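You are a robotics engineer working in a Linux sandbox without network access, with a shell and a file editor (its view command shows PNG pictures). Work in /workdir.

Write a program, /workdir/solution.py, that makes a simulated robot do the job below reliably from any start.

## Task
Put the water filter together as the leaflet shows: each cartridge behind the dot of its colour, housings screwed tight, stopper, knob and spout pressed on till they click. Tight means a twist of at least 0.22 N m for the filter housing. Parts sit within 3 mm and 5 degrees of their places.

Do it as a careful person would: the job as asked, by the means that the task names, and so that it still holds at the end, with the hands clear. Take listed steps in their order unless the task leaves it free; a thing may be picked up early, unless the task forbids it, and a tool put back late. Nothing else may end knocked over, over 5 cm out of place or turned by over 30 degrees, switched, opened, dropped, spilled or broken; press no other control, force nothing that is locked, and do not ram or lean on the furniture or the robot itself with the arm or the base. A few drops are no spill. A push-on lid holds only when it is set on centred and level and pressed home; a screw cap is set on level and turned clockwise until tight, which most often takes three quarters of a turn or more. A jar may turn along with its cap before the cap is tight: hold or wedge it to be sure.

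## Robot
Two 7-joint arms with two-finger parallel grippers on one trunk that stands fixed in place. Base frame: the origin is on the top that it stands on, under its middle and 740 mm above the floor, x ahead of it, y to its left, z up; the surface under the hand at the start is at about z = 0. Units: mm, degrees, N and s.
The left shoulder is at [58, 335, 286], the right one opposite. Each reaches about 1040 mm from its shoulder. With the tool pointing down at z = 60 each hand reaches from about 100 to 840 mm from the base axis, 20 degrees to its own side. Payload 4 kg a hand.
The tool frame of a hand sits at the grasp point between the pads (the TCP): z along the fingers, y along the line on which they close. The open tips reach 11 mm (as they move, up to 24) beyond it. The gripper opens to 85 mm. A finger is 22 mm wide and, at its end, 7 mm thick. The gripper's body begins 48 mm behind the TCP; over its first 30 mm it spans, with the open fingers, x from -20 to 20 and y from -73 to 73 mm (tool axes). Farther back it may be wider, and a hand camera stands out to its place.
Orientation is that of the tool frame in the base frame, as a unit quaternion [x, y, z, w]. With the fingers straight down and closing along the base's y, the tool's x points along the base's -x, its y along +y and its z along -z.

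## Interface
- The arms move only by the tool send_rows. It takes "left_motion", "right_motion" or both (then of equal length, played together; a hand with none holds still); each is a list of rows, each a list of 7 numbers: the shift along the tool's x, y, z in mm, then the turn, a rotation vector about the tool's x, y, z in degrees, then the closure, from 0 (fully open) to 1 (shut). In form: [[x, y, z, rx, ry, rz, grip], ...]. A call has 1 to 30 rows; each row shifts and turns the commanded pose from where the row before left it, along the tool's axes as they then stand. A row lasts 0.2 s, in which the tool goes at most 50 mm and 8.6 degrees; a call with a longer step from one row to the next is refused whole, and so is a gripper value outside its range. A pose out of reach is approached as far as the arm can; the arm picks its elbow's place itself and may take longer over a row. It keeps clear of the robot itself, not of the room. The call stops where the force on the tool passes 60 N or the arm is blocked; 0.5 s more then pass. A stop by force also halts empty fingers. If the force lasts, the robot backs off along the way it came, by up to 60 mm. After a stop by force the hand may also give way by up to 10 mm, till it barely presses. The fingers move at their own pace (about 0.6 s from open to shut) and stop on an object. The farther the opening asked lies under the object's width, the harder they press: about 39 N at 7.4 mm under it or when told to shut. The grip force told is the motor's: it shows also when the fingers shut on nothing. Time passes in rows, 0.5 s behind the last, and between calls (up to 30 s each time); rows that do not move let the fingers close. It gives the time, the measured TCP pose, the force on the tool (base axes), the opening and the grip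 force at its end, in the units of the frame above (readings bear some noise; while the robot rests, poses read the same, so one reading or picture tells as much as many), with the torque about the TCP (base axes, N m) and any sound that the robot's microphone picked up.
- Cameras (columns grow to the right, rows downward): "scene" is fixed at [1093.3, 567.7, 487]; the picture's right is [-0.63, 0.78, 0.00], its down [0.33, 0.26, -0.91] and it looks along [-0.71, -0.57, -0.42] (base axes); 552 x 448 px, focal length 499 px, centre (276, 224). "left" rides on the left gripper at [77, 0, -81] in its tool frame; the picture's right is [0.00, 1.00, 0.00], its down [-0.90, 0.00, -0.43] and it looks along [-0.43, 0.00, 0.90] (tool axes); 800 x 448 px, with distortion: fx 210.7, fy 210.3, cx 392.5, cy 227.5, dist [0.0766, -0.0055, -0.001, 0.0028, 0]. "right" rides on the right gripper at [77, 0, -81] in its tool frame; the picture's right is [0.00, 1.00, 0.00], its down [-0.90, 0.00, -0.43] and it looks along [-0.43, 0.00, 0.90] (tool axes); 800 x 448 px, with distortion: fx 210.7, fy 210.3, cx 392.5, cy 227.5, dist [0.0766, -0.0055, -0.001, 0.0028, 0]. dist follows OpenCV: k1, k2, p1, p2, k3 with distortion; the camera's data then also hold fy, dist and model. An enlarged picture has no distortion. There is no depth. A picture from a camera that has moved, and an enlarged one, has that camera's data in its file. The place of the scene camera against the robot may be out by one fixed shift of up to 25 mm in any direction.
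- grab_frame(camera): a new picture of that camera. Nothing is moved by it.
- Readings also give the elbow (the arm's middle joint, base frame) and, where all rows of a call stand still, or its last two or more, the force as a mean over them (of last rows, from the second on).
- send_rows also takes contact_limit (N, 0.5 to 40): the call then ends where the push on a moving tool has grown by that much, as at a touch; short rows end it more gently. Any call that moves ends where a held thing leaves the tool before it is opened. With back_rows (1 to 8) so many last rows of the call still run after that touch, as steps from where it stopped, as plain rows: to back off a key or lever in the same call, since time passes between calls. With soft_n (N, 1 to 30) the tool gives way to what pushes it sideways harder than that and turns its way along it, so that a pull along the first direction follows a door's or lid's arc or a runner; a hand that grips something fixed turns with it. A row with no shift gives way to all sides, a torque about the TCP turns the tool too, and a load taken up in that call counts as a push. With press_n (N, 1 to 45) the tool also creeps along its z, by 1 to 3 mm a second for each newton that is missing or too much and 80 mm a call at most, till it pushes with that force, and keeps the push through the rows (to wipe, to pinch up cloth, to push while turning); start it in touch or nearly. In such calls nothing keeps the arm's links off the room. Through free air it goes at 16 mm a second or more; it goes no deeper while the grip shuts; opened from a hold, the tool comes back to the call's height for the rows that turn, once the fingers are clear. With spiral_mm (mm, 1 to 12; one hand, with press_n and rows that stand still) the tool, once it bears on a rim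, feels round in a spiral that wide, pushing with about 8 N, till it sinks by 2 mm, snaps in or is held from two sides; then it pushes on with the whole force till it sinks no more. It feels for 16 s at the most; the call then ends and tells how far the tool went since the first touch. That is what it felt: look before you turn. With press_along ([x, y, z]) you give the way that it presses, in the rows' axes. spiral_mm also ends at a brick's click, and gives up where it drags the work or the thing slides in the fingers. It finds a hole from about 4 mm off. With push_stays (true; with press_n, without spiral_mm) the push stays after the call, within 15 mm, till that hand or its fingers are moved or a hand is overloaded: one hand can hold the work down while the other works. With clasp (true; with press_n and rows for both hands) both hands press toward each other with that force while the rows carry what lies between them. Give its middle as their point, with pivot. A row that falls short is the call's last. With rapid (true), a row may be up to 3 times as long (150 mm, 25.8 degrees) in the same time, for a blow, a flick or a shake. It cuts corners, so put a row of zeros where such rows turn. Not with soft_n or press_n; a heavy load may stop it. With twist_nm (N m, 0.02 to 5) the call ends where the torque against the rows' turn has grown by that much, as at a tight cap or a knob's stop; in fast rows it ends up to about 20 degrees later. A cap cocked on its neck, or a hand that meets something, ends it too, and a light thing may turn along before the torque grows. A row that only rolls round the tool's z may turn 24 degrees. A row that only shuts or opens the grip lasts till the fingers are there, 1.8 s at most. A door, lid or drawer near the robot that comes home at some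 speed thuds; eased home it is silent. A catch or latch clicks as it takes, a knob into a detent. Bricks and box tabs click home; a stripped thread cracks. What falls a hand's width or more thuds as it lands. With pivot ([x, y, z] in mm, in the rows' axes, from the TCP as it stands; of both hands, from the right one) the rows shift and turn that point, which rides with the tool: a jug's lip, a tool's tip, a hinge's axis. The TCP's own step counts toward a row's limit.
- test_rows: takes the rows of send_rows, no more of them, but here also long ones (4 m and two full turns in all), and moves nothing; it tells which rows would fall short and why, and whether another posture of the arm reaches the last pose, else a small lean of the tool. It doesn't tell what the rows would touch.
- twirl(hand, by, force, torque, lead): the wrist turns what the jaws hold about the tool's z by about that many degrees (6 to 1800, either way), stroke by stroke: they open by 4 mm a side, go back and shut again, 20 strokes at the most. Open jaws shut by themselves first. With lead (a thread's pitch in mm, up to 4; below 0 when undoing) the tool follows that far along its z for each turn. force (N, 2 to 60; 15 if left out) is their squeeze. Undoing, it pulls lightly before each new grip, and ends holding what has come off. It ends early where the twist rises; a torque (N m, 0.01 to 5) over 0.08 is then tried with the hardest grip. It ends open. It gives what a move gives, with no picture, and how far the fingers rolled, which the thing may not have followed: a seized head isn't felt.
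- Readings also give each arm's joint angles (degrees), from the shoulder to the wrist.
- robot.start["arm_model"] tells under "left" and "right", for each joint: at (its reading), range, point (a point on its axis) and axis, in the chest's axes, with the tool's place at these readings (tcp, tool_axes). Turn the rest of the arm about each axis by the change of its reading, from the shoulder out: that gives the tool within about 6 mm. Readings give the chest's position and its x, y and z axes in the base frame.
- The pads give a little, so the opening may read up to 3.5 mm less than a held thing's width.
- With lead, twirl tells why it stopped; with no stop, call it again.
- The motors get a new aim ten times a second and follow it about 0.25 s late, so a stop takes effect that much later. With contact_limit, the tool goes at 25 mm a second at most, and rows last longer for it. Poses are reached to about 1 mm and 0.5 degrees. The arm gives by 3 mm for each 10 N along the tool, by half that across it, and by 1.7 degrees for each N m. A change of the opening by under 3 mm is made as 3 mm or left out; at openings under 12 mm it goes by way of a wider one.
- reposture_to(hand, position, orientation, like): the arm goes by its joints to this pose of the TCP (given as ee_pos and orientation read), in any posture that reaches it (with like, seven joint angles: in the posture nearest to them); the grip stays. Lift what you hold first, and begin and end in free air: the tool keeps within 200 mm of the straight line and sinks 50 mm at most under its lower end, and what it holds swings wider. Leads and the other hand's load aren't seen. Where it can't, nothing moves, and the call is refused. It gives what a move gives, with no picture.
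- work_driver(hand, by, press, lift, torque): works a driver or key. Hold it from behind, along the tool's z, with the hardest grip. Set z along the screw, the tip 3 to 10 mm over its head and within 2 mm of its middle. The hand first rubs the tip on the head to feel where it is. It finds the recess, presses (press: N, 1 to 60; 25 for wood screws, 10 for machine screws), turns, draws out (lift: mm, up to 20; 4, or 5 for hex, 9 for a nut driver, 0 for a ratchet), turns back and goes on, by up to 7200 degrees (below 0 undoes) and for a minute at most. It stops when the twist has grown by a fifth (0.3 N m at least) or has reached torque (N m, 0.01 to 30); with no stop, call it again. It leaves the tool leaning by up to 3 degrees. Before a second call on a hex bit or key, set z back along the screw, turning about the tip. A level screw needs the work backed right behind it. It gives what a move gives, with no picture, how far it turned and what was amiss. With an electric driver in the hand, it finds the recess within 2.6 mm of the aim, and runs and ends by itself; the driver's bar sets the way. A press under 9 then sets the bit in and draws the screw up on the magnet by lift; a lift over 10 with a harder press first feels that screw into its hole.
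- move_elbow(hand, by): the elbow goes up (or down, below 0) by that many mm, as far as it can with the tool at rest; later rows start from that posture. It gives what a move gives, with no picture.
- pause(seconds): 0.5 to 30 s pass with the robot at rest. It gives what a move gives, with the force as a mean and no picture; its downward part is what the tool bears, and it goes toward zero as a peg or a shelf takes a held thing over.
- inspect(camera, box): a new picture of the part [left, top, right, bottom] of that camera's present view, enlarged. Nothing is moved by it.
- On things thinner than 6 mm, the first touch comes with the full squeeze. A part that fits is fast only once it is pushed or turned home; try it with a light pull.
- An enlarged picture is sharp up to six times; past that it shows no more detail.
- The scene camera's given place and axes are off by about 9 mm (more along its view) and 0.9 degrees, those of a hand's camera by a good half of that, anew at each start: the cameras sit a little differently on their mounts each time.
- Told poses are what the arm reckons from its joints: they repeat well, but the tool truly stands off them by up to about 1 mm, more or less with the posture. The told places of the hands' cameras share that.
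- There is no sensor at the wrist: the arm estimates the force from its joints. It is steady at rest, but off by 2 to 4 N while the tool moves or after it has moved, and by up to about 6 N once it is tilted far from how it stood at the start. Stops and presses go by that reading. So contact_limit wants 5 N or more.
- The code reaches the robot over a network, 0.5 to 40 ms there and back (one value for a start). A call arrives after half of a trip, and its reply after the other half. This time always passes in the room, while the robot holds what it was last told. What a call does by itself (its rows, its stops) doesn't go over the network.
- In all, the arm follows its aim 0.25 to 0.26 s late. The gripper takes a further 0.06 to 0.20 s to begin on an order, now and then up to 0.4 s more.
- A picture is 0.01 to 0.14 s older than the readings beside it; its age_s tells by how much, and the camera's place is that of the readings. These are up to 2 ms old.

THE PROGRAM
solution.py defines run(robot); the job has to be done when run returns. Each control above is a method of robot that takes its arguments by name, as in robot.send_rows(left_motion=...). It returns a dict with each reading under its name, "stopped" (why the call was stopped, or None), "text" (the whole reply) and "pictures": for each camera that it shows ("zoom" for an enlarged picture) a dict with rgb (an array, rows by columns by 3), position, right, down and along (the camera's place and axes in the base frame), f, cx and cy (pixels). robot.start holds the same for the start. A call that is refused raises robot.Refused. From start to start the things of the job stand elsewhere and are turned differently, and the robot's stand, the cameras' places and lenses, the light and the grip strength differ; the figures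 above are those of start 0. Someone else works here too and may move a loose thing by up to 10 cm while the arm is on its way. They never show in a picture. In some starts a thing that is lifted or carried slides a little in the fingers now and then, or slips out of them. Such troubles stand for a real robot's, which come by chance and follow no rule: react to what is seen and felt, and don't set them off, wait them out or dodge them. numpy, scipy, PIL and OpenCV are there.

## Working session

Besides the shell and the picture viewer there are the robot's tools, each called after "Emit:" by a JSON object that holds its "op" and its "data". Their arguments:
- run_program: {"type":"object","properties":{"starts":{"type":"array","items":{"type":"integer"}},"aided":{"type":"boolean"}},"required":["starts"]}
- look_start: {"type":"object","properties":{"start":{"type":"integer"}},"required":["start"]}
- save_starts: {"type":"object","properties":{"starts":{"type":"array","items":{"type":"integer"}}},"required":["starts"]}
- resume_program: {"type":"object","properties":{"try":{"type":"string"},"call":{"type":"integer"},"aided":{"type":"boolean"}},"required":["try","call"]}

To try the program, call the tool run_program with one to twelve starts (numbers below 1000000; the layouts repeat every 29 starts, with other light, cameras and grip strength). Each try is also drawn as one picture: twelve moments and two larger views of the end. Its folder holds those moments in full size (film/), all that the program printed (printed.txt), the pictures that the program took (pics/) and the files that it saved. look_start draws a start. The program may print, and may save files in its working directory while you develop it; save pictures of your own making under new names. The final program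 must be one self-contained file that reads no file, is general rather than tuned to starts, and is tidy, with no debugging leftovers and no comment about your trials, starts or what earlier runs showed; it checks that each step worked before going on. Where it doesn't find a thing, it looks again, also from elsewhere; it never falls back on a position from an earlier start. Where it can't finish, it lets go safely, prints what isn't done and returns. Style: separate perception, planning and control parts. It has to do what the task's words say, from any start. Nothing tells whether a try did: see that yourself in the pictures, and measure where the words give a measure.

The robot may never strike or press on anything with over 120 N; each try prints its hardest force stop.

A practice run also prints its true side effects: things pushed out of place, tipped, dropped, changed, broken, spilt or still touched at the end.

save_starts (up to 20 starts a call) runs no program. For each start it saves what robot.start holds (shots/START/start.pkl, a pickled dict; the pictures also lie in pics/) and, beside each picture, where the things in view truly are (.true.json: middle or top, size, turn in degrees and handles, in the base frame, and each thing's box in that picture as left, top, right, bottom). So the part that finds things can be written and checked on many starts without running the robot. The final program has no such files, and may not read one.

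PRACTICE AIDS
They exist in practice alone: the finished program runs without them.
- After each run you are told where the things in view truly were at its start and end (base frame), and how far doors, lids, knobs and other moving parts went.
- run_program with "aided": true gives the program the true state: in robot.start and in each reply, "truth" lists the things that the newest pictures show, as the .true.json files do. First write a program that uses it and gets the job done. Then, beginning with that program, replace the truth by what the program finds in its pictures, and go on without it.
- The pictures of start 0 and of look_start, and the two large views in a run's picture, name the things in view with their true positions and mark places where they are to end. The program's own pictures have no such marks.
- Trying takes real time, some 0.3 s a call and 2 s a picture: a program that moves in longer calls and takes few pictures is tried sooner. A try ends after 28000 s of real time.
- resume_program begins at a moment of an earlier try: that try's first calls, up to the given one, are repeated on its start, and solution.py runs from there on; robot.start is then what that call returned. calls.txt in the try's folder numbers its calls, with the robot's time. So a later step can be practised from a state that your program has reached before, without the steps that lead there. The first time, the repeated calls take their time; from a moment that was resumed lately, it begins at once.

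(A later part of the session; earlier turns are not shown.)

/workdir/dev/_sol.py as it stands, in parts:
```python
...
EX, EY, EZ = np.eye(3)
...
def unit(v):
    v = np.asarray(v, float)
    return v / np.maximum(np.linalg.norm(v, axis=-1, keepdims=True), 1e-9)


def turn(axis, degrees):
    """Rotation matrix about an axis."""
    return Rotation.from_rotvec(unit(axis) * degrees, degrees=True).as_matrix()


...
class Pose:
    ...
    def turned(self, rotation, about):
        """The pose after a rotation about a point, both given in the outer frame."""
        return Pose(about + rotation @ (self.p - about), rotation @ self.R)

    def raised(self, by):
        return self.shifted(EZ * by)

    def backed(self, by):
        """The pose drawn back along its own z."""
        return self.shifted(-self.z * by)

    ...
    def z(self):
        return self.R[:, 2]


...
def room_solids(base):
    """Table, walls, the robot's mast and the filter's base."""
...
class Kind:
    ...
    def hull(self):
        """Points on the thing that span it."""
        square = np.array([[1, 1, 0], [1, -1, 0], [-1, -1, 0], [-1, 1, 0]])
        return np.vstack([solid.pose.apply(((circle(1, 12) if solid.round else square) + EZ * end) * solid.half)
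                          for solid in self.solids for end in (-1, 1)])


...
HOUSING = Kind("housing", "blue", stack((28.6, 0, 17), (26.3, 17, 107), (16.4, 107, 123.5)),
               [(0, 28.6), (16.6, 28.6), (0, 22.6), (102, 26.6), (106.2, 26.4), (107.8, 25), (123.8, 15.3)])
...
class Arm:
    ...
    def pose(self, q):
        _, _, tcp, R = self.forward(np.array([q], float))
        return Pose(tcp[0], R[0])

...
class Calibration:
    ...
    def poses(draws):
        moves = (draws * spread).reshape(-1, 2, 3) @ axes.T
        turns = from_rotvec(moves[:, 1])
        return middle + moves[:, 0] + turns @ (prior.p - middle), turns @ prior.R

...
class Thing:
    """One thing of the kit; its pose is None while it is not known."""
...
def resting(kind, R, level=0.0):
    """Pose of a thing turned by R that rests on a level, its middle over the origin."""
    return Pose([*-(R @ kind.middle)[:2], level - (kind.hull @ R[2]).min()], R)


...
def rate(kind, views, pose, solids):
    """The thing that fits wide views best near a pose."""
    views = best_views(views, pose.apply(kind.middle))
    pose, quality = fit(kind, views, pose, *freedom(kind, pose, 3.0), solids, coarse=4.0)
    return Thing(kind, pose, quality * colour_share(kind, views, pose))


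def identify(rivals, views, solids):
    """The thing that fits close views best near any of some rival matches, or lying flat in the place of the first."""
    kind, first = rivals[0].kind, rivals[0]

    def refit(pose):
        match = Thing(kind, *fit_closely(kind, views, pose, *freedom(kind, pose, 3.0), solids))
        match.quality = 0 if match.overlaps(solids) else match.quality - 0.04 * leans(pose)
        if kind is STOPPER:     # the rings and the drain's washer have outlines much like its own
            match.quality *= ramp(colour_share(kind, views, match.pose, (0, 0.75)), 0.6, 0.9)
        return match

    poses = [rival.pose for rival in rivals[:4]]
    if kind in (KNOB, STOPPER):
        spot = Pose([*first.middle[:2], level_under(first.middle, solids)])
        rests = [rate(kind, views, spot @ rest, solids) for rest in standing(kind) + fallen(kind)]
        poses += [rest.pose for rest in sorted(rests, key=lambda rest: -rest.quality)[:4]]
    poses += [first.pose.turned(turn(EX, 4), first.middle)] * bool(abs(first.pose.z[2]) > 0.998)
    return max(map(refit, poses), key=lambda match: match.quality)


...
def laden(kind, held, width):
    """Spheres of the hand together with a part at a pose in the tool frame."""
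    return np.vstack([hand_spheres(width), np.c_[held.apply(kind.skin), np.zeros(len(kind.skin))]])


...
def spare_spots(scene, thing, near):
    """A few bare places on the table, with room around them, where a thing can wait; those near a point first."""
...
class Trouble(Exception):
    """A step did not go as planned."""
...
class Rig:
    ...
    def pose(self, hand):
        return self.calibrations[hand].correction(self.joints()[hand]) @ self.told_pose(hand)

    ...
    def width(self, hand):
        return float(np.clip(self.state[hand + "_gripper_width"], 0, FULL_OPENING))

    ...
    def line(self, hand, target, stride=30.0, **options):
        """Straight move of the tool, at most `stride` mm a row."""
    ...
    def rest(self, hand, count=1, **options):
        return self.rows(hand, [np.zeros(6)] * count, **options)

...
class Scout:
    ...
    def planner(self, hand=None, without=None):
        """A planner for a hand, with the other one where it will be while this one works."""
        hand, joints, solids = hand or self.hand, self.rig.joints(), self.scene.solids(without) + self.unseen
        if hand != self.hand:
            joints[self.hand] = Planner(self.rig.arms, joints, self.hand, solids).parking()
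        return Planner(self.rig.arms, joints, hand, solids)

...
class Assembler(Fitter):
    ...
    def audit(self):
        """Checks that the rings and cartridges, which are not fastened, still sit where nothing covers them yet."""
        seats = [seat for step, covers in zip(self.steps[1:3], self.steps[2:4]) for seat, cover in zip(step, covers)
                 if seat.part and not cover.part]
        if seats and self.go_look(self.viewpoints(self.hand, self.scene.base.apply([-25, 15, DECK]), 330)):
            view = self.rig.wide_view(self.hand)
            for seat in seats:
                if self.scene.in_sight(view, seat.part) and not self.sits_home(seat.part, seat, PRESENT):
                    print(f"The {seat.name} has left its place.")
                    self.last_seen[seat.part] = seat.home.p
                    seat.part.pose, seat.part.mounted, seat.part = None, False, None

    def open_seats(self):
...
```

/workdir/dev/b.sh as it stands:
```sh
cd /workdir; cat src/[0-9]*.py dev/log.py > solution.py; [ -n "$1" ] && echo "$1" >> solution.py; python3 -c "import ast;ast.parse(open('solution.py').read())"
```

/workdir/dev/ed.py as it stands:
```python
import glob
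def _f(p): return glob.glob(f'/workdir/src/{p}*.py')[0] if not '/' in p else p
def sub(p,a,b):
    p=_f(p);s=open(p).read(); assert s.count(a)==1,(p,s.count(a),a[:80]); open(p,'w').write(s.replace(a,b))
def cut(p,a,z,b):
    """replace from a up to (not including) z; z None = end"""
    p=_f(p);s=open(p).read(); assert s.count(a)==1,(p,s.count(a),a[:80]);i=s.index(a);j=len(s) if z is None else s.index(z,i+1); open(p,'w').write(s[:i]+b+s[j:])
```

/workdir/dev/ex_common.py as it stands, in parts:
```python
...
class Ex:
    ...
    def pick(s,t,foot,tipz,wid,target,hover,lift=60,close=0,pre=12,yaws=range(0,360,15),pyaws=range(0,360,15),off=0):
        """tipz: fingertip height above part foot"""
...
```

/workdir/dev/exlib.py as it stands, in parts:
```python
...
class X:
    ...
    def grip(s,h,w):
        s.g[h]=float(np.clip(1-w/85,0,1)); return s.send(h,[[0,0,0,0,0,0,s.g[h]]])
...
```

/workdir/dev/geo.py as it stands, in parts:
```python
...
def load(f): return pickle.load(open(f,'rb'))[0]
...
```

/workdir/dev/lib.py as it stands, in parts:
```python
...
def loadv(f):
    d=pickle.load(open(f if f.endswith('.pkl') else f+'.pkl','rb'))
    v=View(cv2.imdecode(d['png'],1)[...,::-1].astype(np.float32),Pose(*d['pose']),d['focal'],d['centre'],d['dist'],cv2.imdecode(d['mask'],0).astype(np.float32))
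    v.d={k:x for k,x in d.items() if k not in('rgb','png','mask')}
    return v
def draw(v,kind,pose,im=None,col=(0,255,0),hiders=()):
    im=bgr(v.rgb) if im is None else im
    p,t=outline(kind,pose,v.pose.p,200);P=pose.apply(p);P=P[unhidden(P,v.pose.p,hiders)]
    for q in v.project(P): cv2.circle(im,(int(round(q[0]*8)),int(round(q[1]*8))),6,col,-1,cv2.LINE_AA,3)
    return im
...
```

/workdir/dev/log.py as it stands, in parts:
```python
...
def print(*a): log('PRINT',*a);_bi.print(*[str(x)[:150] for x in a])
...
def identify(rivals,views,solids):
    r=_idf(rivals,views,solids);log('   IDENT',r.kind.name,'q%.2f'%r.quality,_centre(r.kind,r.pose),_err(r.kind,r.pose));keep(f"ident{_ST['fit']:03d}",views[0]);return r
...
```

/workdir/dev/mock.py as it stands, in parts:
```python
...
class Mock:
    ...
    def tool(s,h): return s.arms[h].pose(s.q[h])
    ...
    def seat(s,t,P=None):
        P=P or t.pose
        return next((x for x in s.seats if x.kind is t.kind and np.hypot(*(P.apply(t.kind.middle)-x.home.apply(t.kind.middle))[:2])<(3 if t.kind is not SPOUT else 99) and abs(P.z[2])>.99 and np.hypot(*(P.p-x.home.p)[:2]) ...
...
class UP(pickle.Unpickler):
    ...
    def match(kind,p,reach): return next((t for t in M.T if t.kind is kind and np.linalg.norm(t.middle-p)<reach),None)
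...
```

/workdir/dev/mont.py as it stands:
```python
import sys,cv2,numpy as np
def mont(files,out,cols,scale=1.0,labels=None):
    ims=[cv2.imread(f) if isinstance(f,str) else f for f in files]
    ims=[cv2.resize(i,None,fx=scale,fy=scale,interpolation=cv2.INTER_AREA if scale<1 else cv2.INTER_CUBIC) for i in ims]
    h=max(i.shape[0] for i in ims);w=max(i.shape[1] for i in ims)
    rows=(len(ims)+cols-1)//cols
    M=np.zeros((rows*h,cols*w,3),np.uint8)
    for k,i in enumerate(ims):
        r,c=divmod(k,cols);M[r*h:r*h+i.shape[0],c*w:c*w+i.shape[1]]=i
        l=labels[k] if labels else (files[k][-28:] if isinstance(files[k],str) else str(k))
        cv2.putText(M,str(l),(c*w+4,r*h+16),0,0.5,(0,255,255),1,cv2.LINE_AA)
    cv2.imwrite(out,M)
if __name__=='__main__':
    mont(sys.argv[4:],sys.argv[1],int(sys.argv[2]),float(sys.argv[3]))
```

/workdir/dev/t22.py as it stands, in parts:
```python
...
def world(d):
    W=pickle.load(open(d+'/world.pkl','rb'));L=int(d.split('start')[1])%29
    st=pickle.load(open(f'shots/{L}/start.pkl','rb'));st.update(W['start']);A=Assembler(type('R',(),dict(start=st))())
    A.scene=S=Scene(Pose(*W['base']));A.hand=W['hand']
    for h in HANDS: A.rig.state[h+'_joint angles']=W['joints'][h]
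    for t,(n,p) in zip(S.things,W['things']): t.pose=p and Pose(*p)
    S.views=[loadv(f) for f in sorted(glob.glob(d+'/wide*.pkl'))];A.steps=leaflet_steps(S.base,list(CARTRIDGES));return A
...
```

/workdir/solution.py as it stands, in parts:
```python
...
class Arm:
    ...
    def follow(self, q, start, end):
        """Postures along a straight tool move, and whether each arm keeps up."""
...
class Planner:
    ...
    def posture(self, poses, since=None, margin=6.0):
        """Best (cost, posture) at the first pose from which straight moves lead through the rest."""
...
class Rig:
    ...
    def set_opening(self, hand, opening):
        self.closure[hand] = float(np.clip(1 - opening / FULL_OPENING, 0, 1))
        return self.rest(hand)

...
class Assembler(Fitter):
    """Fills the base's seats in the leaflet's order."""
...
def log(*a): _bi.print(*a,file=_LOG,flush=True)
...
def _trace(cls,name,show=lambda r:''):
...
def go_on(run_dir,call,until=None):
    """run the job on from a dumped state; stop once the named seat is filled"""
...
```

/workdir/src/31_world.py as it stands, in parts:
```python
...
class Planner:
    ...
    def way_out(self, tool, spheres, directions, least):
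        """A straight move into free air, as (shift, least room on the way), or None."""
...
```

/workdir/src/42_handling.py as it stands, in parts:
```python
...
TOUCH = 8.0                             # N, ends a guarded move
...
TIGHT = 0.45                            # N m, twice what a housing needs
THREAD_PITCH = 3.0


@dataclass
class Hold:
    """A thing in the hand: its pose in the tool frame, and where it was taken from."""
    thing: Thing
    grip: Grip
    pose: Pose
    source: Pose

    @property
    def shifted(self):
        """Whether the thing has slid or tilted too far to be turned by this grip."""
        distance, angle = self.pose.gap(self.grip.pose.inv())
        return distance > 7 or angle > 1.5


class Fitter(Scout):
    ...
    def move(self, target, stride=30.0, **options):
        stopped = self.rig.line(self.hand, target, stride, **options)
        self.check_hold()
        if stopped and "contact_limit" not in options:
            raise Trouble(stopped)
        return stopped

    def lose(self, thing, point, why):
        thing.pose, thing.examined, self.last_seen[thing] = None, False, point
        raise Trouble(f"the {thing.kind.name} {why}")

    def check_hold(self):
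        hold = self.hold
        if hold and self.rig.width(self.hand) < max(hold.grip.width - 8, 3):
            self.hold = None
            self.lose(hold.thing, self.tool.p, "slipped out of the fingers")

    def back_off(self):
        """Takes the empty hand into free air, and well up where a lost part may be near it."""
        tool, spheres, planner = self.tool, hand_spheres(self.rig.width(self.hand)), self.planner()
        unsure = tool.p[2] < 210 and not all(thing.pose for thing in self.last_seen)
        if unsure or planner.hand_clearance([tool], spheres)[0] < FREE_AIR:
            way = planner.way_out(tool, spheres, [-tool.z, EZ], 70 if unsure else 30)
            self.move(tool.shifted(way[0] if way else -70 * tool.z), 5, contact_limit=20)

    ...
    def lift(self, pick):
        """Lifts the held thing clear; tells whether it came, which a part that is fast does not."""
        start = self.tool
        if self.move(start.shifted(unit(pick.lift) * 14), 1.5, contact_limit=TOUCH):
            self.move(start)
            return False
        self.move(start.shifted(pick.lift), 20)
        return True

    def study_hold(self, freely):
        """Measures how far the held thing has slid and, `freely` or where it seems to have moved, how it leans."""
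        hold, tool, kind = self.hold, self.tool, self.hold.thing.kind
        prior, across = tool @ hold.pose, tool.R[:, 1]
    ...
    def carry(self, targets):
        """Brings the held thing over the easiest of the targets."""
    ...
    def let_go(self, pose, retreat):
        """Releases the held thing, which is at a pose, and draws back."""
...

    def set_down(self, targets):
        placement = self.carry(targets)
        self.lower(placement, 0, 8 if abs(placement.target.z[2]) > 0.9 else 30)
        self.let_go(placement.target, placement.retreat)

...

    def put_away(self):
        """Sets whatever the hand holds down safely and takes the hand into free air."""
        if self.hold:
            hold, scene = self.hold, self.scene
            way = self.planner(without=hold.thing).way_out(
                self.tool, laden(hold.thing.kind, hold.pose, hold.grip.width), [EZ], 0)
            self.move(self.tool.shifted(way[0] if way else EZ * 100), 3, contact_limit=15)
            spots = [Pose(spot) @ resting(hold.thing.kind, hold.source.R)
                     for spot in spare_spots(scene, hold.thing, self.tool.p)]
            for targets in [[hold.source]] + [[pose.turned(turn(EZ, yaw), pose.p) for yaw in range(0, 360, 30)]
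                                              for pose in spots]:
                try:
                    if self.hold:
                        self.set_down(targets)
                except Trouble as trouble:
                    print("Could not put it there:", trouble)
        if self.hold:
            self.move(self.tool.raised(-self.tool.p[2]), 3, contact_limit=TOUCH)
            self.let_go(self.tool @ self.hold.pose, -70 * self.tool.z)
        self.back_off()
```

View /workdir/dev/o/m.png

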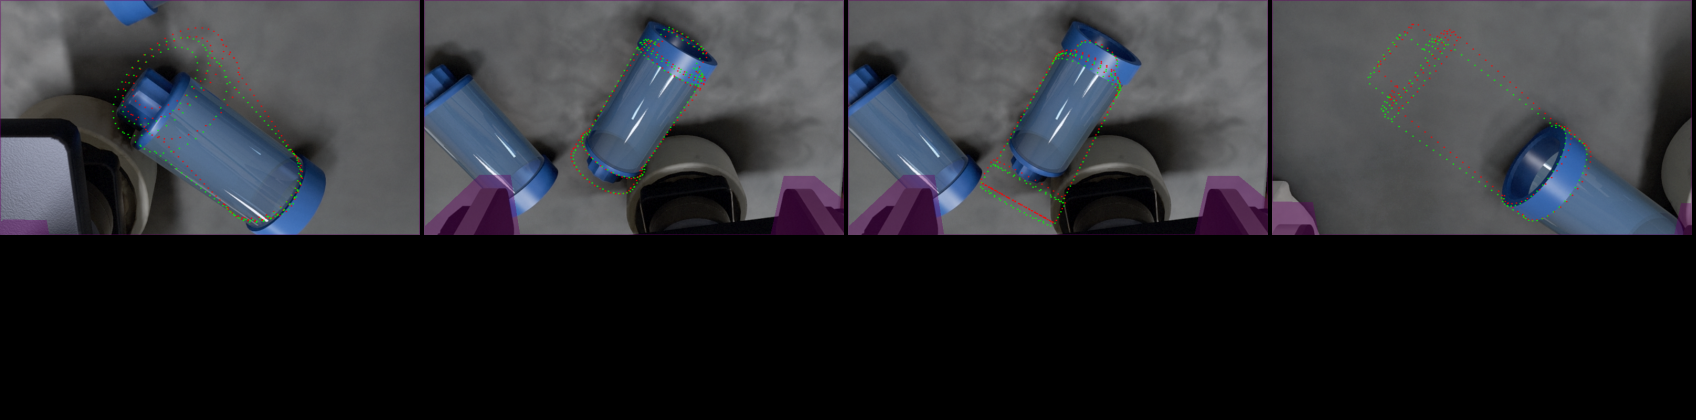

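```bash
cd /workdir && python3 - <<'E'
import sys;sys.path.insert(0,'dev')
from ed import *
sub('42','''THREAD_PITCH = 3.0
''','''THREAD_PITCH = 3.0
EMPTY = 3.0                             # an opening under this has nothing in it
DANGLE = 40.0                           # how much lower a thing may hang once it has slid to the fingertips
''')
sub('42','''    source: Pose

    @property
    def shifted''','''    source: Pose
    dangles: bool = False       # it has slid so far that the fingers pinch some other part of it

    @property
    def shifted''')
sub('42','''    def lose(self, thing, point, why):
        thing.pose, thing.examined, self.last_seen[thing] = None, False, point
        raise Trouble(f"the {thing.kind.name} {why}")

    def check_hold(self):
        hold = self.hold
        if hold and self.rig.width(self.hand) < max(hold.grip.width - 8, 3):
            self.hold = None
            self.lose(hold.thing, self.tool.p, "slipped out of the fingers")
''','''    def forget(self, thing, point):
        """Marks a thing as one that has to be looked for, first about a point."""
        thing.pose, thing.examined, self.last_seen[thing] = None, False, point

    def lose(self, thing, point, why):
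        self.forget(thing, point)
        raise Trouble(f"the {thing.kind.name} {why}")

    def check_hold(self):
        """Tells by the opening whether the held thing is gone, or has slid far and still hangs in the fingers."""
        hold, rig = self.hold, self.rig
        if not hold or rig.width(self.hand) >= (EMPTY if hold.dangles else max(hold.grip.width - 8, EMPTY)):
            return
        rig.rest(self.hand, 4)
        if rig.width(self.hand) < EMPTY:
            self.hold = None
            self.lose(hold.thing, self.tool.p, "slipped out of the fingers")
        hold.dangles, hold.pose = True, hold.pose.shifted(-DANGLE * self.tool.R[2])
        raise Trouble(f"the {hold.thing.kind.name} has slid to the fingertips")
''')
sub('42','''        start = self.tool
        if self.move(start.shifted(unit(pick.lift) * 14), 1.5, contact_limit=TOUCH):
            self.move(start)
            return False
        self.move(start.shifted(pick.lift), 20)
        return True
''','''        start = self.tool
        try:
            caught = self.move(start.shifted(unit(pick.lift) * 14), 1.5, contact_limit=TOUCH)
            self.move(start if caught else start.shifted(pick.lift), 20)
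        except Trouble:
            if self.hold and self.hold.dangles:
                self.feel_down(start)
            raise
        return not caught
''')
sub('42','''    def set_down(self, targets):
        placement = self.carry(targets)
''','''    def feel_down(self, lowest=None):
        """Lowers a thing whose pose in the hand is in doubt till it touches, and lets it go there."""
        self.rig.line(self.hand, lowest or self.tool.raised(-self.tool.p[2]), 2, contact_limit=TOUCH)
        self.forget(self.hold.thing, self.tool.p)
        self.let_go(None, -70 * self.tool.z)

    def set_down(self, targets):
        if self.hold.dangles:
            self.carry([target.raised(DANGLE) for target in targets])
            return self.feel_down()
        placement = self.carry(targets)
''')
s=open('src/42_handling.py').read()
i=s.index('    def put_away(self):')
s=s[:i]+'''    def resting_places(self):
        """Where the held thing may be set down, as lists of poses: where it came from, else on the bare table."""
        hold = self.hold
        spots = [Pose(spot) @ resting(hold.thing.kind, hold.source.R)
                 for spot in spare_spots(self.scene, hold.thing, self.tool.p)]
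        return [[hold.source]] * (not hold.dangles) + [
            [pose.turned(turn(EZ, yaw), pose.p) for yaw in range(0, 360, 30)] for pose in spots]

    def rise(self):
        """Takes the hand with what it holds straight up into free air."""
        hold = self.hold
        spheres = laden(hold.thing.kind, hold.pose, hold.grip.width)
        way = self.planner(without=hold.thing).way_out(self.tool, spheres, [EZ], 0)
        self.move(self.tool.shifted(way[0] if way else EZ * 100), 3, contact_limit=15)

    def put_away(self):
        """Sets whatever the hand holds down safely and takes the hand into free air."""
        for targets in self.resting_places() if self.hold else []:
            try:
                if self.hold:
                    self.rise()
                    self.set_down(targets)
            except Trouble as trouble:
                print("Could not put it there:", trouble)
        if self.hold:
            self.feel_down()
        self.back_off()
'''
open('src/42_handling.py','w').write(s)
sub('50','''                    self.last_seen[seat.part] = seat.home.p
                    seat.part.pose, seat.part.mounted, seat.part = None, False, None
''','''                    self.forget(seat.part, seat.home.p)
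                    seat.part.mounted, seat.part = False, None
''')
sub('23','''    poses += [first.pose.turned(turn(EX, 4), first.middle)]''','''    if kind is HOUSING:         # it looks much the same end for end
        flipped = first.pose @ Pose(EZ * kind.hull[:, 2].max(), turn(EX, 180))
        shifts = (0,) if abs(flipped.z[2]) > 0.998 else range(-18, 19, 6)
        poses.append(max((rate(kind, views, flipped.backed(by), solids) for by in shifts),
                         key=lambda match: match.quality).pose)
    poses += [first.pose.turned(turn(EX, 4), first.middle)]''')
E
sed -n 1,200p src/31_world.py | grep -n "def way_out" -B2 -A26; grep -n "FREE_AIR =" src/*.py; grep -n "RESUME\|STATE\|state" dev/log.py | head -20; cat dev/t26.py | head -30; grep -n "slip" dev/mock.py
```

```text
138-        return None
139-
140:    def way_out(self, tool, spheres, directions, least):
141-        """A straight move into free air, as (shift, least room on the way), or None."""
142-        steps, least = np.r_[0, 7, 14, 21, np.arange(30, 261, 10)], max(least, 1)
143-        for direction in directions:
144-            room = self.hand_clearance([tool.shifted(direction * step) for step in steps], spheres)
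145-            free = np.flatnonzero((room > np.clip(room.max() - 3, FREE_AIR / 2, FREE_AIR)) & (steps >= least))
146-            if len(free) and room[1:free[0] + 1].min() > min(room[0], 1.5) - 0.5:
147-                return direction * steps[free[0]], room[1:free[0] + 1].min()
148-        return None
149-
150-    def best_view(self, tools):
151-        """The tool pose in free air that is easiest to take, as (posture, pose), or None."""
152-        room = self.hand_clearance(tools, hand_spheres(FULL_OPENING))
153-        options = [(self.posture([tool]), tool) for tool, clear in zip(tools, room > FREE_AIR) if clear]
154-        options = [(found[0] + angle_between(tool.z, -EZ) / 10, found[1], tool) for found, tool in options if found]
155-        return min(options, key=lambda option: option[0])[1:] if options else None
156-
157-    def parking(self):
158-        """A posture that holds the hand high over its own shoulder, out of the other arm's way."""
159-        q = np.array([[swing, -25, 0, 50, 0, 105, roll] for swing in (0, 10, -10)
160-                      for roll in (self.now[6].clip(-150, 150), 0, 90, -90, 150)], float)
161-        return q[self.clearance(q, hand_spheres(FULL_OPENING)).clip(max=20).argmax()]
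src/31_world.py:6:FREE_AIR = 24.0
87:# state dumps at each step, and resuming from them
92:        cal={h:(c.errors,c.gains) for h,c in s.rig.calibrations.items()},last={th.index(t):p for t,p in s.last_seen.items()},start=_ST.setdefault('start',None) or _ST.update(start=dict(s.rig.robot.start)) or _ST['start'] if not _ST.get('dumped') else None),open(f"state{_ST['n']}.pkl",'wb'));_ST['dumped']=1
94:def _adv2(s,seat): log('STATE',_ST['n']);_dump(s);return _adv(s,seat)
101:    S=[_pickle.load(open(f,'rb')) for f in glob.glob(d+'/state*.pkl')]
103:    A=Assembler(spy);A.rig.state={**spy.start,**now};A.scene=sc=Scene(Pose(*W['base']));sc.views=[_loadv(f) for f in glob.glob(d+'/wide*.pkl')]
108:    s=_pickle.load(open(f'{d}/state{call}.pkl','rb'));A.hand=s['hand'];A.rig.closure=s['closure'];_ST['n']=call
115:    """run the job on from a dumped state; stop once the named seat is filled"""
144:    """runs without state dumps: the first `mounted` seats are filled, one part of the next is lost near a point"""
import sys;sys.path.insert(0,'dev')
from dbg import *
import re,ast
def state(d,call,joints=None):
    d='runs/'+d;W=pickle.load(open(d+'/world.pkl','rb'))
    S=[pickle.load(open(f,'rb')) for f in glob.glob(d+'/state*.pkl')];st=next(x['start'] for x in S if x['start'])
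    A=Assembler(type('R',(),dict(start=st))());A.scene=sc=Scene(Pose(*W['base']));sc.views=[loadv(f) for f in glob.glob(d+'/wide*.pkl')]
    s=pickle.load(open(f'{d}/state{call}.pkl','rb'));A.hand=s['hand'];A.rig.closure=s['closure']
    for t,(p,m) in zip(sc.things,s['things']): t.pose,t.mounted=p and Pose(*p),m
    A.steps=leaflet_steps(sc.base,[n.split()[0] for n,_,_ in s['seats'][5:8]]);A.last_seen={sc.things[i]:p for i,p in s['last'].items()}
    for x,(n,p,a) in zip(sum(A.steps,[]),s['seats']): x.part,x.attempts=p and sc.things[p],max(a-1,0)
    A.rig.state=dict(A.rig.state)
    for h in HANDS: A.rig.state[h+'_joint angles']=[0,-25,0,50,0,105,100]
    for l in open(d+'/log.txt'):
        m=re.match(r'\s+#(\d+) \S+ repo (\w).*(\[[-\d, ]+\])',l)
        if m and int(m[1])<=call: A.rig.state[{'l':'left','r':'right'}[m[2]]+'_joint angles']=eval(m[3])
    return A
if __name__=='__main__':
    A=state('029_start103',445);S=A.scene;t=S.of_kind(SPOUT)[0];seat=A.steps[-1][0]
    print(t.pose.p,t.pose.R.round(2),seat.loose.p,seat.loose.R.round(2),[(x.kind.name,x.pose.p.round()) for x in S.things])
    for h in HANDS:
        P=A.planner(h,t)
        for g in GRIPS[SPOUT]:
            if g.width<15 or g.opening<36: continue
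            pk=plan_pick(P,t,g)
            if not pk: continue
            r=[plan_placement(P,S.thing_solids(t),SPOUT,g,T,pk.posture) for T in ([seat.loose],spins(seat.loose))]
            tool=seat.loose@g.pose
            print(h,g.pose.z.round(2),'pick %.0f'%pk.cost,[x and round(x.cost) for x in r],'room',P.hand_clearance([tool],hand_spheres(30)).round(1),clearance(S.thing_solids(t),seat.loose.apply(SPOUT.skin),0.0).round(1),
                  bool(P.route(pk.posture,hand_spheres(g.opening))),[x and bool(P.route(x.posture,laden(SPOUT,g.pose.inv(),g.width),pk.lifted(P.arm))) for x in r])
21:        s.q={h:np.array(st[h+'_joint angles']) for h in HANDS};s.w={h:85. for h in HANDS};s.held=None;s.T=[];s.t=0;s.n=0;s.left=dict(move=level,slip=level);s.seats=sum(leaflet_steps(s.base,list(CARTRIDGES)),[])
55:        if s.held and s.left['slip'] and s.rng.random()<.07:
56:            s.left['slip']-=1;_,t,H=s.held;s.held=None;s.w[hand]=0;at=s.arms[hand].pose(Q[s.rng.integers(25)]).p
57:            s.scatter(t,at,70,fallen(t.kind) or standing(t.kind));s.notes.append(f'slip {t.kind.name} {s.base.local(t.middle).round()}')
```

```bash
cd /workdir && sed -n 96,143p dev/log.py | cut -c1-220; cat > dev/t62.py <<'E'
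import sys;sys.path.insert(0,'dev')
from lib import *
import time
np.set_printoptions(precision=1,suppress=True)
v=loadv('runs/046_start217/fit070');print(v.d.keys())
W=pickle.load(open('runs/046_start217/world.pkl','rb'));solids=room_solids(Pose(*W['base']))
t=time.time();m=identify([Thing(HOUSING,Pose(*v.d['prior']))],[v],solids);print(m.quality,m.middle,m.pose.z,Pose(*v.d['prior']).z,time.time()-t)
im=draw(v,HOUSING,m.pose);cv2.imwrite('dev/o/m.png',cv2.resize(im,None,fx=.6,fy=.6))
E
python3 dev/t62.py
```

```text
def _loadv(f):
    d=_pickle.load(open(f,'rb'));return View(cv2.imdecode(d['png'],1)[...,::-1].astype(np.float32),Pose(*d['pose']),d['focal'],d['centre'],d['dist'],cv2.imdecode(d['mask'],0).astype(np.float32))
def restore(robot,run_dir,call=None):
    import glob,os,re
    d='/workdir/runs/'+run_dir;now=robot.start;spy=_Spy(robot);W=_pickle.load(open(d+'/world.pkl','rb'))
    S=[_pickle.load(open(f,'rb')) for f in glob.glob(d+'/state*.pkl')]
    spy.start=next((x['start'] for x in S if x['start']),None) or {**_pickle.load(open(f"/workdir/shots/{d.split('start')[1]}/start.pkl",'rb')),**W['start']}
    A=Assembler(spy);A.rig.state={**spy.start,**now};A.scene=sc=Scene(Pose(*W['base']));sc.views=[_loadv(f) for f in glob.glob(d+'/wide*.pkl')]
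    if call is None:
        for t,(n,p) in zip(sc.things,W['things']): t.pose=p and Pose(*p)
        for h,e in eval(re.search(r'\nbase .*?(\{.*\})',open(d+'/log.txt').read()).group(1)).items(): A.rig.calibrations[h].errors=np.array(e)
        A.steps=leaflet_steps(sc.base,list(CARTRIDGES));A.rig.closure={h:1-A.rig.width(h)/85 for h in HANDS};return A
    s=_pickle.load(open(f'{d}/state{call}.pkl','rb'));A.hand=s['hand'];A.rig.closure=s['closure'];_ST['n']=call
    for t,(p,m) in zip(sc.things,s['things']): t.pose,t.mounted=p and Pose(*p),m
    for h,(e,g) in s['cal'].items(): A.rig.calibrations[h].errors,A.rig.calibrations[h].gains=e,g
    A.steps=leaflet_steps(sc.base,[n.split()[0] for n,_,_ in s['seats'][5:8]]);A.last_seen={sc.things[i]:p for i,p in s['last'].items()}
    for x,(n,p,a) in zip(sum(A.steps,[]),s['seats']): x.part,x.attempts=p and sc.things[p],max(a-1,0)
    return A
def go_on(run_dir,call,until=None):
    """run the job on from a dumped state; stop once the named seat is filled"""
    def run(robot):
        try:
            A=restore(robot,run_dir,call)
            if until: A.steps=A.steps[:1+next(i for i,st in enumerate(A.steps) if any(until in x.name for x in st))];A.audit=lambda:None
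            for stage in (A.fill_seats,A.leave):
                try: stage()
                except (Trouble,Hopeless) as t: print('Stopped:',t)
            print('open:',[x.name for x in A.open_seats()])
        except Exception as e: log(_tb.format_exc());_bi.print('CRASH',repr(e)[:200])
        finally: log('END cpu %.0f'%(_time.process_time()-_T0))
    return run
for _n in('straddle','nudge'): _trace(Assembler,_n)
_guesses=Scene.guesses
def _guesses2(s,thing,views,area):
    kind=thing.kind;t=_time.process_time();r=_guesses(s,thing,views,area);_ST['pic']+=1
    log('   guesses',kind.name,[[(round(float(x.quality),2),round(float(getattr(x,'merit',0)),2),_centre(kind,x.pose).round().tolist(),round(angle_between(x.pose.z,EZ))) for x in p[:4]] for p in r[:3]],'cpu %.0f'%(_time.
    log('   truth',[(t['centre'],t['tilt']) for t in _ST['truth'] if _NAMES.get(t['name']) is kind])
    for i,v in enumerate(views): keep(f"seek{_ST['pic']}_{i}",v,kind=kind.name,area=area,truth=_ST['truth'],things=[(x.kind.name,(x.pose.p,x.pose.R) if x.pose else None) for x in s.things])
    return r
Scene.guesses=_guesses2
_mer=Scene.merit
def _mer2(s,t,m):
    r=_mer(s,t,m);m.merit=r;return r
Scene.merit=_mer2
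_idf=identify
def identify(rivals,views,solids):
    r=_idf(rivals,views,solids);log('   IDENT',r.kind.name,'q%.2f'%r.quality,_centre(r.kind,r.pose),_err(r.kind,r.pose));keep(f"ident{_ST['fit']:03d}",views[0]);return r
def go_lost(run_dir,mounted,near,until):
dict_keys(['pose', 'focal', 'centre', 'dist', 'readings', 'kind', 'prior', 'result', 'spread', 'axes', 'q', 'truth'])
0.7783487439155579 [ 21.1 -94.7  26.2] [ 0.6  0.8 -0. ] [-0.7 -0.7 -0. ] 1.054095983505249
```

```bash
cd /workdir && sh dev/b.sh "run=go_on('046_start212',444)" && tail -1 solution.py
```

```text
run=go_on('046_start212',444)
```

Emit:
{"op": "resume_program", "data": {"try": "046_start212", "call": 444}}

```text
start 212: the program ran to its end; ended at 1020 s after 89 calls; force stops 0; side effects: none; picture: runs/047_start212/film.png
truly, at the start (base frame, mm): sealing ring middle [750.0, 130.0, 19.0], turned 178.0 degrees; white cartridge middle [703.0, 32.0, 44.0], turned 175.0 degrees; sealing ring middle [672.0, 133.0, 19.0], turned 178.0 degrees; black cartridge middle [779.0, -67.0, 44.0], turned 173.0 degrees; sealing ring middle [594.0, 136.0, 19.0], turned 178.0 degrees; orange cartridge middle [816.0, 22.0, 44.0], turned 158.0 degrees; filter housing middle [219.0, 97.0, 62.0], turned 174.0 degrees; filter housing middle [269.0, -42.0, 62.0], turned 163.0 degrees; filter housing middle [113.0, 40.0, 27.0], turned -103.0 degrees; filter spout middle [317.0, 98.0, 73.0], turned 177.0 degrees; drain stopper middle [404.0, 93.0, 25.0], turned 177.0 degrees; tap knob middle [488.0, 130.0, 11.0], turned -168.0 degrees; filter leaflet middle [420.0, -254.0, 133.0], turned 168.0 degrees; small block middle [369.0, 95.0, 11.0], turned 177.0 degrees; ribbed board middle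 [672.0, 133.0, 9.0], turned 178.0 degrees
truly, at the end (base frame, mm): sealing ring middle [436.0, -50.0, 32.0], turned 148.0 degrees; white cartridge middle [615.0, -49.0, 88.0], turned 161.0 degrees; sealing ring middle [526.0, -50.0, 32.0], turned 169.0 degrees; black cartridge middle [525.0, -50.0, 88.0], turned 157.0 degrees; sealing ring middle [616.0, -50.0, 32.0], turned 161.0 degrees; orange cartridge middle [435.0, -50.0, 88.0], turned 67.0 degrees; filter housing middle [525.0, -50.0, 96.0], turned -173.0 degrees; filter housing middle [615.0, -50.0, 96.0], turned 137.0 degrees; filter housing middle [435.0, -50.0, 96.0], turned -30.0 degrees; filter spout middle [348.0, -63.0, 81.0], turned 179.0 degrees; drain stopper middle [570.0, 8.0, 34.0], turned 162.0 degrees; tap knob middle [365.0, 1.0, 41.0], turned -168.0 degrees
open: []
```

```bash
cd /workdir && grep -n "#45[0-9] \|#46[0-3] \|PRINT" runs/047_start212/log.txt | sed 's/  */ /g' | cut -c1-150; sed -n 1,86p dev/log.py | grep -n "_trace" | cut -c1-260; ls runs/046_start21[45]/state* | tr '\n' ' '; grep "^> advance\|^STATE" runs/046_start215/log.txt | tr '\n' ';'
```

```text
23: #450 834s send l [166.5, -24.2, 94.9] F[-1.6, -0.1, 0.4] w69.4 
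24: #451 837s send l [170.9, -13.6, 49.8] F[-2.5, -1.3, 1.9] w69.4 {'contact_limit': 8.0} 
25: #452 838s send l [174.4, -8.7, 35.1] F[-1.3, -0.1, 0.7] w69.4 {'contact_limit': 8.0} 
26: #453 839s send l [175.4, -7.3, 26.9] F[-2.9, -0.8, 1.7] w69.4 {'contact_limit': 8.0} 
29: #455 841s send l [175.4, -7.7, 27.2] F[-2.6, -0.5, 2.3] w52.4 
30: #456 842s send l [175.4, -7.7, 27.2] F[-2.7, -0.6, 1.8] w52.4 
32: #457 845s send l [175.2, -7.4, 41.2] F[-2.4, -0.7, -1.0] w52.4 {'contact_limit': 8.0} 
33: #458 846s send l [175.6, -7.8, 66.7] F[-1.6, -1.1, -2.8] w52.7 
36: #459 855s repo l [160.4, 165.5, 232.6] F[-3.6, -3.7, -0.6] w52.7 [-14, 49, -39, 115, -17, 85, 149] 
37: #460 857s repo l [160.0, 165.9, 121.4] F[-2.1, -4.1, 3.0] w52.7 [-10, 64, -33, 114, -10, 73, 149] 
38: #461 857s send l [159.8, 164.7, 123.7] F[-1.6, -3.8, 1.9] w52.7 
43: #463 859s send l [177.9, 169.8, 121.9] F[-3.2, -4.3, 1.2] w52.7 
150:PRINT open: []
45:def _trace(cls,name,show=lambda r:''):
57:for _n in('advance','tighten','regrip','take','carry','lower','let_go','put_away','seek','audit','screw_tight','calibrate','look_everywhere','back_off'): _trace(Assembler,_n)
58:for _n in('sits_home','press_from_above','press_home','lift','get_to_know'): _trace(Assembler,_n,str)
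59:_trace(Assembler,'plan',_showplan)
runs/046_start214/state123.pkl runs/046_start214/state157.pkl runs/046_start214/state186.pkl runs/046_start214/state224.pkl runs/046_start214/state250.pkl runs/046_start214/state277.pkl runs/046_start214/state310.pkl runs/046_start214/state338.pkl runs/046_start214/state357.pkl runs/046_start214/state385.pkl runs/046_start214/state413.pkl runs/046_start214/state442.pkl runs/046_start214/state473.pkl runs/046_start214/state57.pkl runs/046_start214/state91.pkl runs/046_start215/state125.pkl runs/046_start215/state155.pkl runs/046_start215/state187.pkl runs/046_start215/state222.pkl runs/046_start215/state248.pkl runs/046_start215/state275.pkl runs/046_start215/state309.pkl runs/046_start215/state340.pkl runs/046_start215/state368.pkl runs/046_start215/state396.pkl runs/046_start215/state422.pkl runs/046_start215/state57.pkl runs/046_start215/state93.pkl STATE 57;> advance knob;STATE 93;> advance stopper;STATE 125;> advance ring behind the white dot;STATE 155;> advance ring behind the black dot;STATE 187;> advance ring behind the orange dot;STATE 222;> advance white cartridge;STATE 248;> advance black cartridge;STATE 275;> advance orange cartridge;STATE 309;> advance housing behind the white dot;STATE 340;> advance housing behind the black dot;STATE 368;> advance housing behind the orange dot;STATE 396;> advance spout;STATE 422;> advance spout;
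```

```bash
cd /workdir && cat > dev/x_dangle.py <<'E'
_X=dict(n=0,mute=False)
_take0,_check0,_travel0=Assembler.take,Assembler.check_hold,Assembler.travel
def _take1(s,thing,pick):
    _take0(s,thing,pick)
    if thing.kind is HOUSING and pick.grip.width>50 and pick.grip.upright:
        _X['n']+=1
        if _X['n'] in(1,3):
            log('HARNESS cap grip',_X['n']);s.rig.set_opening(s.hand,62);s.rig.line(s.hand,s.tool.raised(27),10);s.rig.set_opening(s.hand,0);s.rig.rest(s.hand)
            _X['mute']=_X['n']==3
def _check1(s):
    if not _X['mute']: _check0(s)
def _travel1(s,posture,*a):
    if _X['mute']:
        arm=s.rig.arms[s.hand];p=arm.pose(posture);posture=arm.follow(posture[None],p,p.raised(27))[0][0,-1];s.rig.line(s.hand,s.tool.raised(30))
    _travel0(s,posture,*a);_X['mute']=False
Assembler.take,Assembler.check_hold,Assembler.travel=_take1,_check1,_travel1
for _n in('feel_down','rise','set_down'): _trace(Assembler,_n)
run=go_on('046_start215',309,'housing')
E
sh dev/b.sh "$(cat dev/x_dangle.py)"; tail -2 solution.py
```

```text
for _n in('feel_down','rise','set_down'): _trace(Assembler,_n)
run=go_on('046_start215',309,'housing')
```

Emit:
{"op": "resume_program", "data": {"try": "046_start215", "call": 309}}

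```text
start 215: the program ran to its end; ended at 947 s after 157 calls; force stops 0; side effects: none; picture: runs/048_start215/film.png
truly, at the start (base frame, mm): sealing ring middle [719.0, 155.0, 19.0], turned -174.0 degrees; white cartridge middle [749.0, -56.0, 44.0], turned 154.0 degrees; sealing ring middle [641.0, 147.0, 19.0], turned -174.0 degrees; black cartridge middle [738.0, -150.0, 44.0], turned -41.0 degrees; sealing ring middle [563.0, 139.0, 19.0], turned -174.0 degrees; orange cartridge middle [881.0, -33.0, 44.0], turned -159.0 degrees; filter housing middle [322.0, 73.0, 62.0], turned -163.0 degrees; filter housing middle [248.0, -107.0, 62.0], turned 171.0 degrees; filter housing middle [228.0, 34.0, 62.0], turned -177.0 degrees; filter spout middle [332.0, 155.0, 19.0], turned 39.0 degrees; drain stopper middle [443.0, 194.0, 25.0], turned -163.0 degrees; tap knob middle [443.0, 87.0, 11.0], turned 36.0 degrees; filter leaflet middle [438.0, -273.0, 133.0], turned -178.0 degrees; small block middle [409.0, 183.0, 11.0], turned -163.0 degrees; ribbed board middle [641.0, 147.0, 9.0], turned -174.0 degrees
truly, at the end (base frame, mm): sealing ring middle [435.0, -50.0, 32.0], turned 174.0 degrees; white cartridge middle [615.0, -50.0, 88.0], turned 155.0 degrees; sealing ring middle [525.0, -49.0, 32.0], turned 159.0 degrees; black cartridge middle [526.0, -50.0, 88.0], turned -56.0 degrees; sealing ring middle [615.0, -51.0, 32.0], turned 164.0 degrees; orange cartridge middle [435.0, -50.0, 88.0], turned 111.0 degrees; filter housing middle [435.0, -50.0, 96.0], turned 177.0 degrees; filter housing middle [615.0, -50.0, 96.0], turned 139.0 degrees; filter housing middle [525.0, -50.0, 96.0], turned 150.0 degrees; filter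 spout middle [332.0, 155.0, 19.0], turned 39.0 degrees; drain stopper middle [570.0, 8.0, 34.0], turned 167.0 degrees; tap knob middle [365.0, 1.0, 41.0], turned 36.0 degrees
housing behind the white dot: the housing has slid to the fingertips
housing behind the white dot: the housing has slid to the fingertips
Could not put it there: no way to set the housing down there
Could not put it there: no way to set the housing down there
Could not put it there: no way to set the housing down there
Could not put it there: no way to set the housing down there
Could not put it there: no way to set the housing down there
open: []
```

```bash
cd /workdir && awk '/HARNESS/{f=38} f>0{print; f--}' runs/048_start215/log.txt | grep -v "< plan\|> plan\|guesses" | sed 's/  */ /g' | cut -c1-170 | head -90
```

```text
HARNESS cap grip 1
 #325 491s send r [323.2, 73.7, 105.6] F[0.5, 1.2, 2.6] w61.9 
 #326 493s send r [323.0, 73.7, 132.5] F[0.2, 0.6, -0.3] w61.9 
 #327 494s send r [323.0, 73.8, 132.1] F[0.4, 0.1, -0.1] w33.6 
 #328 495s send r [323.0, 73.8, 132.1] F[0.3, 0.1, -0.1] w33.6 
 > lift
 #329 497s send r [323.0, 73.5, 146.4] F[-1.1, 0.8, -0.6] w33.6 {'contact_limit': 8.0} 
 #330 498s send r [323.1, 73.4, 146.0] F[-1.0, 1.0, -0.3] w33.6 
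 > feel_down
 #331 500s send r [322.7, 74.2, 132.1] F[0.1, 1.4, 1.7] w33.6 {'contact_limit': 8.0} 
 > let_go
 #332 502s send r [322.7, 74.2, 132.0] F[0.1, 1.2, 2.1] w61.9 
 #333 503s send r [322.7, 74.2, 144.0] F[-0.3, 1.5, -0.3] w62.4 
 #334 504s send r [322.6, 74.5, 202.2] F[-0.1, 0.7, 0.8] w62.4 
PRINT housing behind the white dot: the housing has slid to the fingertips
> put_away
 > back_off
 #335 507s send r [322.3, 74.2, 272.4] F[-0.4, 0.8, 0.3] w62.4 {'contact_limit': 20} 
STATE 335
> advance housing behind the black dot
 > seek housing
 #336 509s repo r [256.8, 51.2, 224.3] F[-0.3, 0.9, 1.0] w61.9 [62, 21, 0, 97, 0, 63, 138] 
 #337 510s send r [257.3, 51.1, 224.3] F[-0.3, 0.6, 0.4] w85.2 
 #339 516s repo r [335.1, 142.7, 224.3] F[-1.2, 0.7, 0.8] w85.2 [72, 37, 23, 72, -14, 74, 30] 
 #340 517s send r [335.1, 142.7, 224.4] F[-1.0, 0.6, 0.7] w85.2 
 truth []
 #342 531s repo r [330.0, 122.3, 235.0] F[-0.7, 0.8, 1.2] w85.2 [72, 33, 22, 76, -12, 73, 31] 
 #343 531s send r [330.0, 122.4, 234.6] F[-0.8, 0.6, 1.1] w85.2 
 #345 538s repo r [358.5, 45.2, 235.0] F[0.6, 0.2, 1.3] w85.2 [70, 28, 28, 86, -14, 69, -79] 
 #346 539s send r [357.5, 44.2, 235.1] F[0.1, 1.6, 1.2] w85.2 
 fit004 housing v2 q0.77 d[ 0.3 -0.3 0.6] r[ 0. -0. -0.] 
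 fit005 housing v2 q0.36 d[0.4 0.3 0.4] r[ 0. -0. 0.] 
 fit006 housing v2 q0.31 d[ 0.4 -1.1 -0.3] r[ 0. -0. -0.] 
 fit007 housing v2 q0.34 d[ 0.6 -1.7 2.5] r[0.6 0. 2.2] 
 fit008 housing v2 q0.36 d[0. 1.1 0.4] r[ 0. -0. -0.] 
 fit009 housing v2 q0.77 d[0.4 0.8 0.2] r[-4. -0. 0.1] 
 IDENT housing q0.77 [322. 75. 62.3] 
HARNESS cap grip 3
 #388 663s send r [248.2, -106.5, 104.6] F[0.3, 0.6, 0.7] w61.9 
 #389 665s send r [248.0, -106.9, 132.3] F[0.2, 1.1, 0.5] w61.9 
 #390 666s send r [248.2, -106.9, 132.5] F[-0.1, 1.0, 0.3] w33.6 
 #391 667s send r [248.2, -106.9, 132.5] F[-0.1, 1.0, 0.3] w33.6 
 > lift
 #392 669s send r [248.1, -106.8, 146.1] F[0.2, 1.0, -0.5] w33.6 {'contact_limit': 8.0} 
 #393 670s send r [248.5, -106.7, 172.7] F[-0.3, 0.1, -1.7] w33.6 
 < lift True cpu 0
 > carry
 #394 672s send r [248.2, -106.9, 202.9] F[-0.9, 0.7, -0.3] w33.6 
 #395 673s repo r [248.0, -106.8, 253.2] F[-0.6, 1.7, 1.0] w33.6 [48, 2, -2, 115, 1, 63, -21] 
 #396 677s repo r [615.5, -49.5, 291.4] F[0.0, 2.3, 1.0] w33.6 [32, 47, 17, 37, -13, 96, -22] 
 #397 679s send r [615.3, -49.2, 291.7] F[0.3, 2.4, 0.9] w33.6 
PRINT housing behind the white dot: the housing has slid to the fingertips
> put_away
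 > rise
 #398 680s send r [615.1, -49.0, 305.7] F[-0.4, 1.4, -0.4] w33.6 {'contact_limit': 15} 
 > set_down
 > carry
PRINT Could not put it there: no way to set the housing down there
 > rise
 #399 681s send r [614.9, -48.8, 313.1] F[-1.1, 1.4, -0.1] w33.6 {'contact_limit': 15} 
 > set_down
 > carry
PRINT Could not put it there: no way to set the housing down there
 > rise
 #400 682s send r [615.1, -48.9, 319.7] F[0.7, 1.0, -1.1] w33.6 {'contact_limit': 15} 
 > set_down
 > carry
PRINT Could not put it there: no way to set the housing down there
 > rise
 #401 684s send r [615.2, -49.0, 326.0] F[-0.3, 1.9, -1.7] w33.6 {'contact_limit': 15} 
 > set_down
 > carry
PRINT Could not put it there: no way to set the housing down there
 > rise
 #402 685s send r [615.5, -49.0, 333.4] F[-0.3, 1.2, -1.1] w33.6 {'contact_limit': 15} 
```

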